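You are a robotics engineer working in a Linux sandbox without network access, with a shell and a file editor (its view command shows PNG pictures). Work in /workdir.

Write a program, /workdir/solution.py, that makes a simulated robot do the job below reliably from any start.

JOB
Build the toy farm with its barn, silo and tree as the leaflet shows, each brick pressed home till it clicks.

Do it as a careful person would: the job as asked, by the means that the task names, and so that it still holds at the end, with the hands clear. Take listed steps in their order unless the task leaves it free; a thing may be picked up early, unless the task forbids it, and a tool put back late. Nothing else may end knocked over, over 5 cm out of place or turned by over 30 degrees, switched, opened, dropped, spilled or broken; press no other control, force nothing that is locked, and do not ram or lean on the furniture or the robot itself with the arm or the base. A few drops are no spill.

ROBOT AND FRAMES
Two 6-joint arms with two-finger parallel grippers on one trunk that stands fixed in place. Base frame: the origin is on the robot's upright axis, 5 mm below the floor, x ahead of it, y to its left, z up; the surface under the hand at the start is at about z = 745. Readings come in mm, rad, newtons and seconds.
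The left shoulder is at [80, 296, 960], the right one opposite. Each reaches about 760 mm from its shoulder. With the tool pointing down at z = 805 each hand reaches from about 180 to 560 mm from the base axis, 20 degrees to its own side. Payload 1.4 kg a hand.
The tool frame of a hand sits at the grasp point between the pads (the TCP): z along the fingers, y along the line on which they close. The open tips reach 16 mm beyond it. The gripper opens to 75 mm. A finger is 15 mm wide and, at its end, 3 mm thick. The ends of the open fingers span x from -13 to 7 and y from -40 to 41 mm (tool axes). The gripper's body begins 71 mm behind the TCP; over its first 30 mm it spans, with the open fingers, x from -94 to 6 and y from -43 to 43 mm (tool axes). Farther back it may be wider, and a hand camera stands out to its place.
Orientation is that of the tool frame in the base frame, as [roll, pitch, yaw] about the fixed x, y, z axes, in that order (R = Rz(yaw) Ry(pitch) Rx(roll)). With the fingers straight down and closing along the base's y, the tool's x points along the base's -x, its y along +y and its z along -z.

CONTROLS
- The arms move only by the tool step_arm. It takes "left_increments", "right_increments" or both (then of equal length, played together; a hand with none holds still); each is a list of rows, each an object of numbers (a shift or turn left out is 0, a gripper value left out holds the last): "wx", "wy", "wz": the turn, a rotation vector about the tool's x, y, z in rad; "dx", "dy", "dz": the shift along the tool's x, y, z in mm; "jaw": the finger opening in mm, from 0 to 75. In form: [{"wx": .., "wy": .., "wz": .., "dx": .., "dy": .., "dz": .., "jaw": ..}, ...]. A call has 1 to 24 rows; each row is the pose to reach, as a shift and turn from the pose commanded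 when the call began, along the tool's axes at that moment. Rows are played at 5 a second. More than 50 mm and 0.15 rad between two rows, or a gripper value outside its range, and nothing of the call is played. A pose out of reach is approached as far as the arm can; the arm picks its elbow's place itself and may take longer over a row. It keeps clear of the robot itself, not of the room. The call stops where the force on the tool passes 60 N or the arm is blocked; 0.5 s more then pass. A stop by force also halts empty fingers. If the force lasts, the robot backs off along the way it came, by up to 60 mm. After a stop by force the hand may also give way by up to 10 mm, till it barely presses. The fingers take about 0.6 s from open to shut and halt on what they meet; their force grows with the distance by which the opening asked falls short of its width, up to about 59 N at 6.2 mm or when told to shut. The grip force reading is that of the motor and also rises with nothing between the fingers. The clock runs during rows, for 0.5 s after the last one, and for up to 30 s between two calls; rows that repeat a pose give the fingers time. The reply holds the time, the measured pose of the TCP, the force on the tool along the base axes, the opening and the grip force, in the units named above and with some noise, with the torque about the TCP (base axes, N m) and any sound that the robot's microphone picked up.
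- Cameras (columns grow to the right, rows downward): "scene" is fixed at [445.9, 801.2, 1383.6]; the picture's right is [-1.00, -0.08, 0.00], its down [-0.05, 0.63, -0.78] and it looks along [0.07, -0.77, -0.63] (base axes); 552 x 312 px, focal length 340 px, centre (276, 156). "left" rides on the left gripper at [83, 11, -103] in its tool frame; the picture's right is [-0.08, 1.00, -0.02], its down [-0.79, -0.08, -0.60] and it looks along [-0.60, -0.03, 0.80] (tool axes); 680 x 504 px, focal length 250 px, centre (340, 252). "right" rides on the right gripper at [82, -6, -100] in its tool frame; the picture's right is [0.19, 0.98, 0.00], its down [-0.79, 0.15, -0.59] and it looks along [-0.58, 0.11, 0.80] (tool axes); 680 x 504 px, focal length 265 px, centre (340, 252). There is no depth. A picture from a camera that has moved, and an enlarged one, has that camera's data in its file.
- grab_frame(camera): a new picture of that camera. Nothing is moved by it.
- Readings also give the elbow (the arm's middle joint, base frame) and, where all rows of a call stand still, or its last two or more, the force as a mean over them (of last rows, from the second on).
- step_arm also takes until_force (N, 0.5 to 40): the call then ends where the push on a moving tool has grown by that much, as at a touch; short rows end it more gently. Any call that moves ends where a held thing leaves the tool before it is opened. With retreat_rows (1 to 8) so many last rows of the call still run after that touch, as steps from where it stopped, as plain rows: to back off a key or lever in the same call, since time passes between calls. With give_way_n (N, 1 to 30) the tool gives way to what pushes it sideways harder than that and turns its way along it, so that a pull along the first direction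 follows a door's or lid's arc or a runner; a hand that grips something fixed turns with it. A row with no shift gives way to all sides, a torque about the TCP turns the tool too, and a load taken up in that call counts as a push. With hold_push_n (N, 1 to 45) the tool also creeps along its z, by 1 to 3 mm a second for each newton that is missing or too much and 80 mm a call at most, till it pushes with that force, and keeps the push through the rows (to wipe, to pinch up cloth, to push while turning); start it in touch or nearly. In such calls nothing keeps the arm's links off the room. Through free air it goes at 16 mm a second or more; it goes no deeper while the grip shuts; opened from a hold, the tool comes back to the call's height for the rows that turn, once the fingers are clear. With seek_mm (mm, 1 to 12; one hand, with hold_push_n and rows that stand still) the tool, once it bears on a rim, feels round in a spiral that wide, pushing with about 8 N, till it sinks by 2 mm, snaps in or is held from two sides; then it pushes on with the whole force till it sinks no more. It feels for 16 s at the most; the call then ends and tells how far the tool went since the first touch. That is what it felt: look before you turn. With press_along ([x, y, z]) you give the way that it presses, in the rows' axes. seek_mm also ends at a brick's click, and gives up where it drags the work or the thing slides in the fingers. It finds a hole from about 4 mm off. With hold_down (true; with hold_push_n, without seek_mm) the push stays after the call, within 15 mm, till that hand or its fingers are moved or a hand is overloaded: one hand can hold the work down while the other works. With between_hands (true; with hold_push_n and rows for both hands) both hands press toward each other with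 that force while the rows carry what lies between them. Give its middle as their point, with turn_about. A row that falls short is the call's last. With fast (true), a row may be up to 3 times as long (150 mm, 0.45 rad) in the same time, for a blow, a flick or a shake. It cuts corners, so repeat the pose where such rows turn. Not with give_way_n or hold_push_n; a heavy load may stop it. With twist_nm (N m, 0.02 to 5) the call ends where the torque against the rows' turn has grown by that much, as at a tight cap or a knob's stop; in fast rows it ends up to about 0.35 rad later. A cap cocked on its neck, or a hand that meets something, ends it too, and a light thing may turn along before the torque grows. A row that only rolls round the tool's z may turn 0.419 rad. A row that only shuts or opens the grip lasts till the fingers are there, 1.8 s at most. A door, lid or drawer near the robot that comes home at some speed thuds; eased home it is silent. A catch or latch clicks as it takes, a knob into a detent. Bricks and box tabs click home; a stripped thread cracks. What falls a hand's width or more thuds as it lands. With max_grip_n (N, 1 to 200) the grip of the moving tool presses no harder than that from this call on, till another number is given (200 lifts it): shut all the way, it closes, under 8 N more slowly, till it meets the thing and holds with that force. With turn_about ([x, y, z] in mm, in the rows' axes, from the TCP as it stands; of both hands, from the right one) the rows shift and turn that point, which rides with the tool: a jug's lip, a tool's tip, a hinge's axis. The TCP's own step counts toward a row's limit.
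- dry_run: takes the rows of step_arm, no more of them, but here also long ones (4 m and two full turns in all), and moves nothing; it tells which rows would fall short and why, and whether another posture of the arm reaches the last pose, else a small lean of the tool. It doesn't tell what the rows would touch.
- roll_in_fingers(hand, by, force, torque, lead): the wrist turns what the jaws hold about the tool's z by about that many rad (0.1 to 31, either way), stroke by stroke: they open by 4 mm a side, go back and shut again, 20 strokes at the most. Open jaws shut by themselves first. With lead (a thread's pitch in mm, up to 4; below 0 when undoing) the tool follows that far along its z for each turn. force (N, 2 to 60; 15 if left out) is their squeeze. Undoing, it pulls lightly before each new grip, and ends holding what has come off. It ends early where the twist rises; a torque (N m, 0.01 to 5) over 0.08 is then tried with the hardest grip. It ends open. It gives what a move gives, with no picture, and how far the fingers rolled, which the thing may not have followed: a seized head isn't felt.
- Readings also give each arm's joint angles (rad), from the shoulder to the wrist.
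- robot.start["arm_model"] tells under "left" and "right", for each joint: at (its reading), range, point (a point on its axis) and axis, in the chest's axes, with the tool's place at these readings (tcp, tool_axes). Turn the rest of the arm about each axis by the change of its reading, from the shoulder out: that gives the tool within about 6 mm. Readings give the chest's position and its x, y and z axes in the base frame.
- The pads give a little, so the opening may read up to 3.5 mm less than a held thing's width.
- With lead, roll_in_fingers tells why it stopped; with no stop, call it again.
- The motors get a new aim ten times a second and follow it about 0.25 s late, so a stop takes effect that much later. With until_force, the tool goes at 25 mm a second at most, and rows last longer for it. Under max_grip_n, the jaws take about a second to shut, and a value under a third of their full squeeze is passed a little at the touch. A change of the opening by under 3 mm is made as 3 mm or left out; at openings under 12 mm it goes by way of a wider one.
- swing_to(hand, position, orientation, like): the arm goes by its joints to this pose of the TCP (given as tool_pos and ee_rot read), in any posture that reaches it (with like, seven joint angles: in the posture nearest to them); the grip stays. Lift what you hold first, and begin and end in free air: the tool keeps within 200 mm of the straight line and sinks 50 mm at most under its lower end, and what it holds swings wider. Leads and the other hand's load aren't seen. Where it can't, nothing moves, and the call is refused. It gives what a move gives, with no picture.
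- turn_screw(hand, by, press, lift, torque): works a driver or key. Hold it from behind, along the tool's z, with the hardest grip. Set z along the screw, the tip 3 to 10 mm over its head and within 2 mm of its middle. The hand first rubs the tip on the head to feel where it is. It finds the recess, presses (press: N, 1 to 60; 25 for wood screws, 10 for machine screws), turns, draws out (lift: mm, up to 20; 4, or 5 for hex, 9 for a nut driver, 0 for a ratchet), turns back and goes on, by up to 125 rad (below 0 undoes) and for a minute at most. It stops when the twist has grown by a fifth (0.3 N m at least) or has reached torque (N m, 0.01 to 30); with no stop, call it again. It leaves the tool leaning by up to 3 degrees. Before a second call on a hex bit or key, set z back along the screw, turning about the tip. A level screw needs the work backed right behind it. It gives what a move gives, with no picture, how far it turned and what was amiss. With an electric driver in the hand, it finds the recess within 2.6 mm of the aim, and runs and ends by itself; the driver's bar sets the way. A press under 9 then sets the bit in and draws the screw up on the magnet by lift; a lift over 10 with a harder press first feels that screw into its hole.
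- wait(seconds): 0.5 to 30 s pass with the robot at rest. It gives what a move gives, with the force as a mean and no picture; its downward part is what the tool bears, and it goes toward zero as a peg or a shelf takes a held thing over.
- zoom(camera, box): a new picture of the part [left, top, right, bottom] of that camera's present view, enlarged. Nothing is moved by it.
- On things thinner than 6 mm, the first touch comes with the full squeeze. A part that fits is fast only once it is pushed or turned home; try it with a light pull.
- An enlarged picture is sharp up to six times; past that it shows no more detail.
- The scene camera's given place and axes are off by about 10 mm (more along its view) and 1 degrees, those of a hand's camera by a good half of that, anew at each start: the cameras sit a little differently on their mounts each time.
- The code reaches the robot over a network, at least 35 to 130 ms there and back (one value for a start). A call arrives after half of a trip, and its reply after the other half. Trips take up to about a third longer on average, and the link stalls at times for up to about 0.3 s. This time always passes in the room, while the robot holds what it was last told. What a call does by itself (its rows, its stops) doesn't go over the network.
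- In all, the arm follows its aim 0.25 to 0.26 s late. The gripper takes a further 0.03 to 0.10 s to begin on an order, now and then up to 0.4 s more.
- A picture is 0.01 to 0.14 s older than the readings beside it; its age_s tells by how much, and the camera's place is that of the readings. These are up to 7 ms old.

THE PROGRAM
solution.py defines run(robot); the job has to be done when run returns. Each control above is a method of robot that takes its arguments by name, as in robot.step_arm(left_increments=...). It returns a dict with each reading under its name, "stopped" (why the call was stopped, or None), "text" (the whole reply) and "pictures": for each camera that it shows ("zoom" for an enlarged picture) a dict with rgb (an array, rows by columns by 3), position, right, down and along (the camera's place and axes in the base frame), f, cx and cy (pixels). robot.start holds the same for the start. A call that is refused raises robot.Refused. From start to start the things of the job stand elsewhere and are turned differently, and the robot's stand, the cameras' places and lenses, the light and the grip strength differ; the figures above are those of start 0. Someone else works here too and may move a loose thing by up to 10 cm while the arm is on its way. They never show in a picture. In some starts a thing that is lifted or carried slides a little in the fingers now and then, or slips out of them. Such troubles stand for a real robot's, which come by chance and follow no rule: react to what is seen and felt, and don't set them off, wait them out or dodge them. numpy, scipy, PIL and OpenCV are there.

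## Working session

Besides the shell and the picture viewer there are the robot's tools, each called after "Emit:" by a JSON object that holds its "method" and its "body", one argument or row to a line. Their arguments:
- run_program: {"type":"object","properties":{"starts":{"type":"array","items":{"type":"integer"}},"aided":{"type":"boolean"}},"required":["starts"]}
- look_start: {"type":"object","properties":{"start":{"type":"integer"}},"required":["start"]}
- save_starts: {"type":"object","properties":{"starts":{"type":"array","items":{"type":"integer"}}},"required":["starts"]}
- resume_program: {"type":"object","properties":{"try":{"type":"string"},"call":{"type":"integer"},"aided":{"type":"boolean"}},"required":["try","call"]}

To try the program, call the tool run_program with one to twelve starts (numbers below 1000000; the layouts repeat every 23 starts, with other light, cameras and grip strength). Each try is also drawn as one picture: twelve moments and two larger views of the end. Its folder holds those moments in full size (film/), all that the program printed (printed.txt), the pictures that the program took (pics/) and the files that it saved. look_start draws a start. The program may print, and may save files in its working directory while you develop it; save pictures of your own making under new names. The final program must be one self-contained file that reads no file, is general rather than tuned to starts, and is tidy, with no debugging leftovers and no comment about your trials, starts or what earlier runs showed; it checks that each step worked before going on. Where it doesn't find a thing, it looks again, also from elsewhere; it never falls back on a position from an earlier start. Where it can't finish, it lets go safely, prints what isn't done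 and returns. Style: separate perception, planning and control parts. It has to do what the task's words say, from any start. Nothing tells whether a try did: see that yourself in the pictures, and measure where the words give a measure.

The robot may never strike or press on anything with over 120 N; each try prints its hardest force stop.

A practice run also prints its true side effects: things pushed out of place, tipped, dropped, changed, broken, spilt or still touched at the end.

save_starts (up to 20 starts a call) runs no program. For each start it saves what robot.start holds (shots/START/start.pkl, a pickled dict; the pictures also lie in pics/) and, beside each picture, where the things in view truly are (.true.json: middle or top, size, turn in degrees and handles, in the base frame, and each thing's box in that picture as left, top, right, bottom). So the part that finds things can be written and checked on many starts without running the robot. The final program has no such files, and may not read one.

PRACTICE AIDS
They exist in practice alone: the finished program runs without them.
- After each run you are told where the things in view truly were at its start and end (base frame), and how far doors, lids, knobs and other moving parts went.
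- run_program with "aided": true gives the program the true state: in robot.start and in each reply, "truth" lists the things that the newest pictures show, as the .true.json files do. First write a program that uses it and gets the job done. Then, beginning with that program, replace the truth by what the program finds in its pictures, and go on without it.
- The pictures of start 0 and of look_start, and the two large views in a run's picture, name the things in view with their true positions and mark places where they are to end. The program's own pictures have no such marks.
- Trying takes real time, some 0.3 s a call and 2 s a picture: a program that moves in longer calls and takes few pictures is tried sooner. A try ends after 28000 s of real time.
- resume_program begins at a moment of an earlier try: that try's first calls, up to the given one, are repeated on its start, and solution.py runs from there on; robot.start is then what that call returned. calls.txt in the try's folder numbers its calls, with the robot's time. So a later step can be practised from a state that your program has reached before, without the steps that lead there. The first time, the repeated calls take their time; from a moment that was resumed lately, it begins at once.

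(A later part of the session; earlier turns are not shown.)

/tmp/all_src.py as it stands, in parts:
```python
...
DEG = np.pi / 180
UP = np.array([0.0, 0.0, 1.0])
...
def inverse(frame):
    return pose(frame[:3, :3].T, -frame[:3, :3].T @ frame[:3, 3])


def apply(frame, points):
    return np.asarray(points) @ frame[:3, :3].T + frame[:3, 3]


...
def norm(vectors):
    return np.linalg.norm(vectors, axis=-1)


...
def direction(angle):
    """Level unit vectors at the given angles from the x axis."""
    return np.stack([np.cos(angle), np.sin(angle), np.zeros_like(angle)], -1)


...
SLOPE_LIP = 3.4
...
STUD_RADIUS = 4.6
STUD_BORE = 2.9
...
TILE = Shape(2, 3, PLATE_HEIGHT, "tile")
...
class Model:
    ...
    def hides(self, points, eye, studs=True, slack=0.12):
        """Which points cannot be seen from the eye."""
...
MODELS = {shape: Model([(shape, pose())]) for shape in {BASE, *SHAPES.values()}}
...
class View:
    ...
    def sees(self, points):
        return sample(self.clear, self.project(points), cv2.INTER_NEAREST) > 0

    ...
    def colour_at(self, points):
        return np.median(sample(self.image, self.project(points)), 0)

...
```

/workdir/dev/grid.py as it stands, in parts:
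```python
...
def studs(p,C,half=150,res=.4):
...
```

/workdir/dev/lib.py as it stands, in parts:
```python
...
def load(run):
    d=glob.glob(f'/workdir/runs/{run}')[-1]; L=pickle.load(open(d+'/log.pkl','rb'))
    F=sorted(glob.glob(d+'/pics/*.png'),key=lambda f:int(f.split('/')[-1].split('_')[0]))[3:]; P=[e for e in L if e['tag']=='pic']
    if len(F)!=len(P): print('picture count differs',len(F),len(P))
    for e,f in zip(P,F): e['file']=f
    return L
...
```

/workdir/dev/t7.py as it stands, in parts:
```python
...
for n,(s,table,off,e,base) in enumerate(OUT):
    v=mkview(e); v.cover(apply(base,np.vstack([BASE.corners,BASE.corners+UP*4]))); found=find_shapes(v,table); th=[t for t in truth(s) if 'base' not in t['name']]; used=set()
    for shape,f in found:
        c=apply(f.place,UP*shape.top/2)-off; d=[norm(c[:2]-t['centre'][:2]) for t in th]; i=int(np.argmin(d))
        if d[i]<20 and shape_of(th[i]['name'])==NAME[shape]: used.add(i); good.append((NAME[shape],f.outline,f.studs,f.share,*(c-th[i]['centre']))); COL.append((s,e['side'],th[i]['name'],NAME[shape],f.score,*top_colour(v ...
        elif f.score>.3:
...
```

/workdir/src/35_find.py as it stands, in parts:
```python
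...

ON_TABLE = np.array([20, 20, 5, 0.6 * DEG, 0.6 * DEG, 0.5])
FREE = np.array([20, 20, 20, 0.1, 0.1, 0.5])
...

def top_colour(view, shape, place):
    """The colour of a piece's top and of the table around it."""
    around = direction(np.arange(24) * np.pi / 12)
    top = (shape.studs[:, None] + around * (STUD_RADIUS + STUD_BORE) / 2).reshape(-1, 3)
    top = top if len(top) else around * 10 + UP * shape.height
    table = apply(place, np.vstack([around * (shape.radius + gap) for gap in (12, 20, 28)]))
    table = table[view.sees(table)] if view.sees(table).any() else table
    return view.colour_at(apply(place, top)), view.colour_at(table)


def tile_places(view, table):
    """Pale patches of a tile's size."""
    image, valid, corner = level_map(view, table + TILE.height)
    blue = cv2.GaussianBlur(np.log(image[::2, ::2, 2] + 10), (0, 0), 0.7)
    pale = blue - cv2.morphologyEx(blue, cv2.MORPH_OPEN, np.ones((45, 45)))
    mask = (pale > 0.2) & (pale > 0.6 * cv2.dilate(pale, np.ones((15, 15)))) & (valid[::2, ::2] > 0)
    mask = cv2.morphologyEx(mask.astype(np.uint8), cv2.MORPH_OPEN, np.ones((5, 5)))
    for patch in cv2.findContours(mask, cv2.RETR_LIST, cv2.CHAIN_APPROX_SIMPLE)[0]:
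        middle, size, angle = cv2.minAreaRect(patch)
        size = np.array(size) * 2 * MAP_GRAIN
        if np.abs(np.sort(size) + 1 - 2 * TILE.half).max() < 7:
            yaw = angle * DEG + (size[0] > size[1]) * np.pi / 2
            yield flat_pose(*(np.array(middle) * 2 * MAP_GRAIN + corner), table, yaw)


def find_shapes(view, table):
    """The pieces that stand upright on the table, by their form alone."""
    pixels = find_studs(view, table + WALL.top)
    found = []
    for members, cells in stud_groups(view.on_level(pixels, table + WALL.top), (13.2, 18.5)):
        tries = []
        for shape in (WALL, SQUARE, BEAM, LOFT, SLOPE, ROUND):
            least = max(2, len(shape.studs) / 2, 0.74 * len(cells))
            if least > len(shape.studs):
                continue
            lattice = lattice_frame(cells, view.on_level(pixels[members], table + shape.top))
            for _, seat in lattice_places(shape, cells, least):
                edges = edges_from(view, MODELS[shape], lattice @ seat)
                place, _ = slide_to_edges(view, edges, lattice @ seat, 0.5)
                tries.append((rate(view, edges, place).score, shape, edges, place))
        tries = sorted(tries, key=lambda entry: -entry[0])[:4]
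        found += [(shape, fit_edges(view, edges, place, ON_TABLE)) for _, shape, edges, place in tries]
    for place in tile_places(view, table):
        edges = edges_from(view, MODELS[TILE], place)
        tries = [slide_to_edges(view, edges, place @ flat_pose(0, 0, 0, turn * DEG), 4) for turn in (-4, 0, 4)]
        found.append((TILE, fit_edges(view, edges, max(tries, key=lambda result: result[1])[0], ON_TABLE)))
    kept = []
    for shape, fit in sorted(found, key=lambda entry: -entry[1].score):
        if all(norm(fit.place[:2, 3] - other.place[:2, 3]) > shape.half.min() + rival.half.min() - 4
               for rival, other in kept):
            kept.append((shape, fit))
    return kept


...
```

View /workdir/view/a.png

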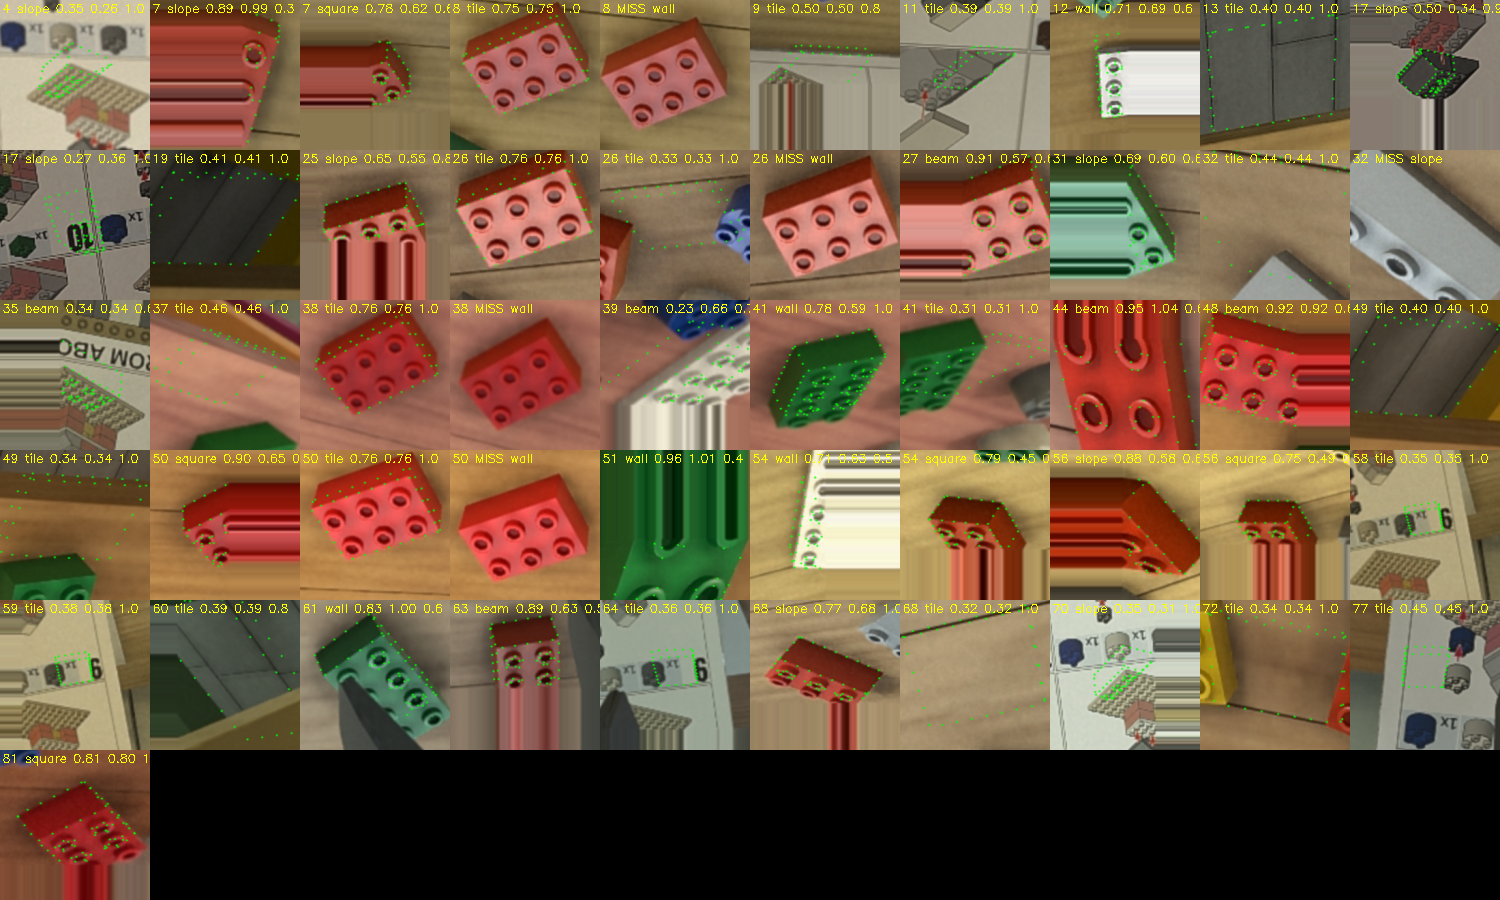

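```bash
cd /workdir && python - <<'EOF'
s=open('src/35_find.py').read()
a=s.index('def top_colour'); b=s.index('def tile_places')
s=s[:a]+'''def colours_of(view, shape, place):
    """The colour of a piece's top, that of its sides, and that of the table around it."""
    around = direction(np.arange(48) * np.pi / 24)
    rim = around / (1 if shape.form == "round" else np.abs(around).max(1)[:, None]) * np.r_[shape.half, 0]
    top = rim * 0.9 + UP * shape.height
    if len(shape.studs):
        top = (shape.studs[:, None] + around * (STUD_RADIUS + STUD_BORE) / 2).reshape(-1, 3)
    sides = rim + UP * (SLOPE_LIP if shape.form == "slope" else shape.height) * 0.6
    sides = sides[~MODELS[shape].hides(sides, apply(inverse(place), view.eye))]
    table = apply(place, np.vstack([around * (shape.radius + gap) for gap in (12, 20, 28)]))
    table = table[view.sees(table)] if view.sees(table).any() else table
    return [view.colour_at(points) for points in (apply(place, top), apply(place, sides if len(sides) else top), table)]


'''+s[b:]
s=s.replace('''    kept = []
    for shape, fit in sorted(found, key=lambda entry: -entry[1].score):
        if all(''','''    kept = []
    for shape, fit in sorted(found, key=lambda entry: (entry[0] is TILE, -entry[1].score)):
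        if convincing(shape, fit) and all(''').replace('''               for rival, other in kept):''','''                                          for rival, other in kept):''')
s=s.replace('''def find_shapes''','''def convincing(shape, fit):
    return fit.outline > (0.68 if shape is TILE else 0.5) and fit.studs > 0.33


def in_full_view(view, shape, place):
    """Whether a piece is seen from steeply enough and with room around it, so that its form is certain."""
    away = view.eye - place[:3, 3]
    grown = shape.corners + 4 * np.sign(shape.corners) * [1, 1, 0]
    return norm(away[:2]) + shape.radius < 1.75 * away[2] and view.sees(apply(place, grown)).all()


def find_shapes''').replace("ON_TABLE = np.array([20, 20, 5, 0.6 * DEG, 0.6 * DEG, 0.5])","ON_TABLE = np.array([20, 20, 0.7, 0.2 * DEG, 0.2 * DEG, 0.5])")
open('src/35_find.py','w').write(s)
s=open('dev/t7.py').read().replace('top_colour','colours_of').replace("found=find_shapes(v,table)","found=[x for x in find_shapes(v,table) if in_full_view(v,x[0],x[1].place)]")
open('dev/t7.py','w').write(s)
EOF
python dev/t7.py
cat > dev/t8.py <<'EOF'
exec(open('dev/lib.py').read())
COL=pickle.load(open('/tmp/col.pkl','rb'))
f=lambda x:' '.join(f'{v:.2f}' for v in x)
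for key in sorted({c[:2] for c in COL})[::2]:
    C=[c for c in COL if c[:2]==key]; g=np.median([np.log(c[5]) for c in C if c[3] in('slope',)] or [np.zeros(3)],0); print(key,'grey R-G,B-G',f([g[0]-g[1],g[2]-g[1]]),'table',np.median([c[7] for c in C],0).round())
    for nm in sorted({(c[3],c[2][:5]) for c in C}):
        X=np.array([[np.log(c[5][0]/c[5][2]),np.log(c[6][0]/c[6][2]),np.log(c[5].sum()/c[7].sum()),np.log(c[6].sum()/c[7].sum())] for c in C if (c[3],c[2][:5])==nm])
        if nm==('round','?'): print('   ?',' | '.join(f(x) for x in X[np.argsort(X[:,2])]))
        elif nm[0] in('round','slope','loft'): print('  ',nm,f(X.min(0)),'..',f(X.max(0)))
EOF
python dev/t8.py
```

```text
26.726754426956177 155 15
wall 45 outline [0.72, 0.83, 0.89] studs [0.5, 0.6, 0.77] err [2.7 2.8 0.9] [7.1 7.6 4. ]
square 13 outline [0.8, 0.81, 0.86] studs [0.69, 0.75, 0.96] err [2.5 2.5 0.7] [6.4 5.3 1.9]
loft 10 outline [0.87, 0.89, 0.94] studs [0.43, 0.47, 0.77] err [1.6 1.6 1.1] [3.  4.3 2.3]
slope 39 outline [0.55, 0.64, 0.74] studs [0.53, 0.66, 0.86] err [2.1 2.6 0.7] [7.  6.2 1.9]
tile 9 outline [0.83, 0.87, 0.91] studs [0.83, 0.87, 0.91] err [1.7 1.9 0.8] [3.8 5.2 1.8]
round 39 outline [0.7, 0.81, 0.84] studs [0.51, 0.66, 0.78] err [3.  3.2 0.4] [6.  7.3 1.6]
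(0, 'right') grey R-G,B-G -0.01 -0.05 table [160. 107.  88.]
   ('round', 'blue ') -1.15 -0.80 -0.45 -0.81 .. -1.15 -0.80 -0.45 -0.81
   ('round', 'white') 0.16 0.36 0.42 0.08 .. 0.16 0.36 0.42 0.08
   ('slope', 'grey ') -0.02 0.40 -0.19 -0.71 .. 0.04 0.45 -0.02 -0.40
(2, 'left') grey R-G,B-G -0.01 0.03 table [158. 136.  91.]
   ? 0.25 0.89 -0.06 -0.82 | 0.22 0.83 -0.06 -0.78 | -0.04 0.20 0.29 -0.31 | 0.02 0.25 0.52 0.01
   ('round', 'blue ') -0.65 -0.60 -0.11 -0.80 .. -0.54 -0.56 -0.04 -0.72
   ('round', 'white') 0.01 0.20 0.52 0.05 .. 0.02 0.21 0.54 0.09
   ('slope', 'grey ') -0.06 0.27 0.15 -0.52 .. 0.02 0.34 0.25 -0.45
(3, 'right') grey R-G,B-G 0.08 -0.02 table [153. 111.  62.]
   ? 0.59 1.37 -0.26 -0.80
   ('round', 'blue ') -0.82 -0.81 -0.18 -0.72 .. -0.82 -0.81 -0.18 -0.72
   ('slope', 'grey ') 0.09 0.58 0.24 -0.45 .. 0.09 0.58 0.24 -0.45
(12, 'right') grey R-G,B-G 0.01 0.02 table [115.  90.  55.]
   ? 0.34 1.40 -0.04 -1.02 | 0.35 1.25 -0.00 -0.80
   ('round', 'blue ') -0.59 -0.60 0.01 -0.73 .. -0.59 -0.60 0.01 -0.73
   ('slope', 'grey ') -0.02 0.44 0.28 -0.73 .. 0.01 0.56 0.36 -0.41
(14, 'right') grey R-G,B-G -0.05 -0.00 table [140. 122.  93.]
   ? -0.05 0.31 0.41 -0.25 | -0.05 0.27 0.42 -0.43 | 0.04 0.31 0.60 0.09 | 0.02 0.32 0.71 0.11
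   ('round', 'blue ') -0.55 -0.80 0.10 -0.75 .. -0.43 -0.37 0.17 -0.64
   ('round', 'white') 0.03 0.34 0.62 0.06 .. 0.06 0.34 0.70 0.07
   ('slope', 'grey ') -0.06 0.30 0.28 -0.47 .. -0.02 0.38 0.41 -0.36
(20, 'left') grey R-G,B-G -0.11 0.03 table [141. 127. 108.]
   ('loft', 'white') -0.04 0.09 0.42 -0.16 .. -0.04 0.09 0.42 -0.16
   ? 0.22 0.74 -0.37 -1.27 | -0.06 0.09 0.41 -0.27 | -0.07 0.10 0.47 -0.17
   ('round', 'blue ') -0.81 -0.84 -0.26 -1.04 .. -0.76 -0.67 -0.24 -0.95
   ('round', 'white') -0.03 0.09 0.46 0.07 .. -0.03 0.09 0.46 0.07
   ('slope', 'grey ') -0.15 0.12 0.09 -0.67 .. -0.14 0.17 0.17 -0.53
(25, 'right') grey R-G,B-G -0.03 -0.02 table [114.  90.  61.]
   ('loft', 'white') -0.01 0.11 0.74 0.14 .. -0.01 0.11 0.74 0.14
   ? 0.01 0.11 0.69 0.30
   ('round', 'blue ') -1.02 -0.92 -0.23 -0.63 .. -0.82 -0.35 -0.13 -0.52
   ('slope', 'grey ') -0.07 0.10 0.04 -0.56 .. -0.00 0.39 0.12 -0.31
```

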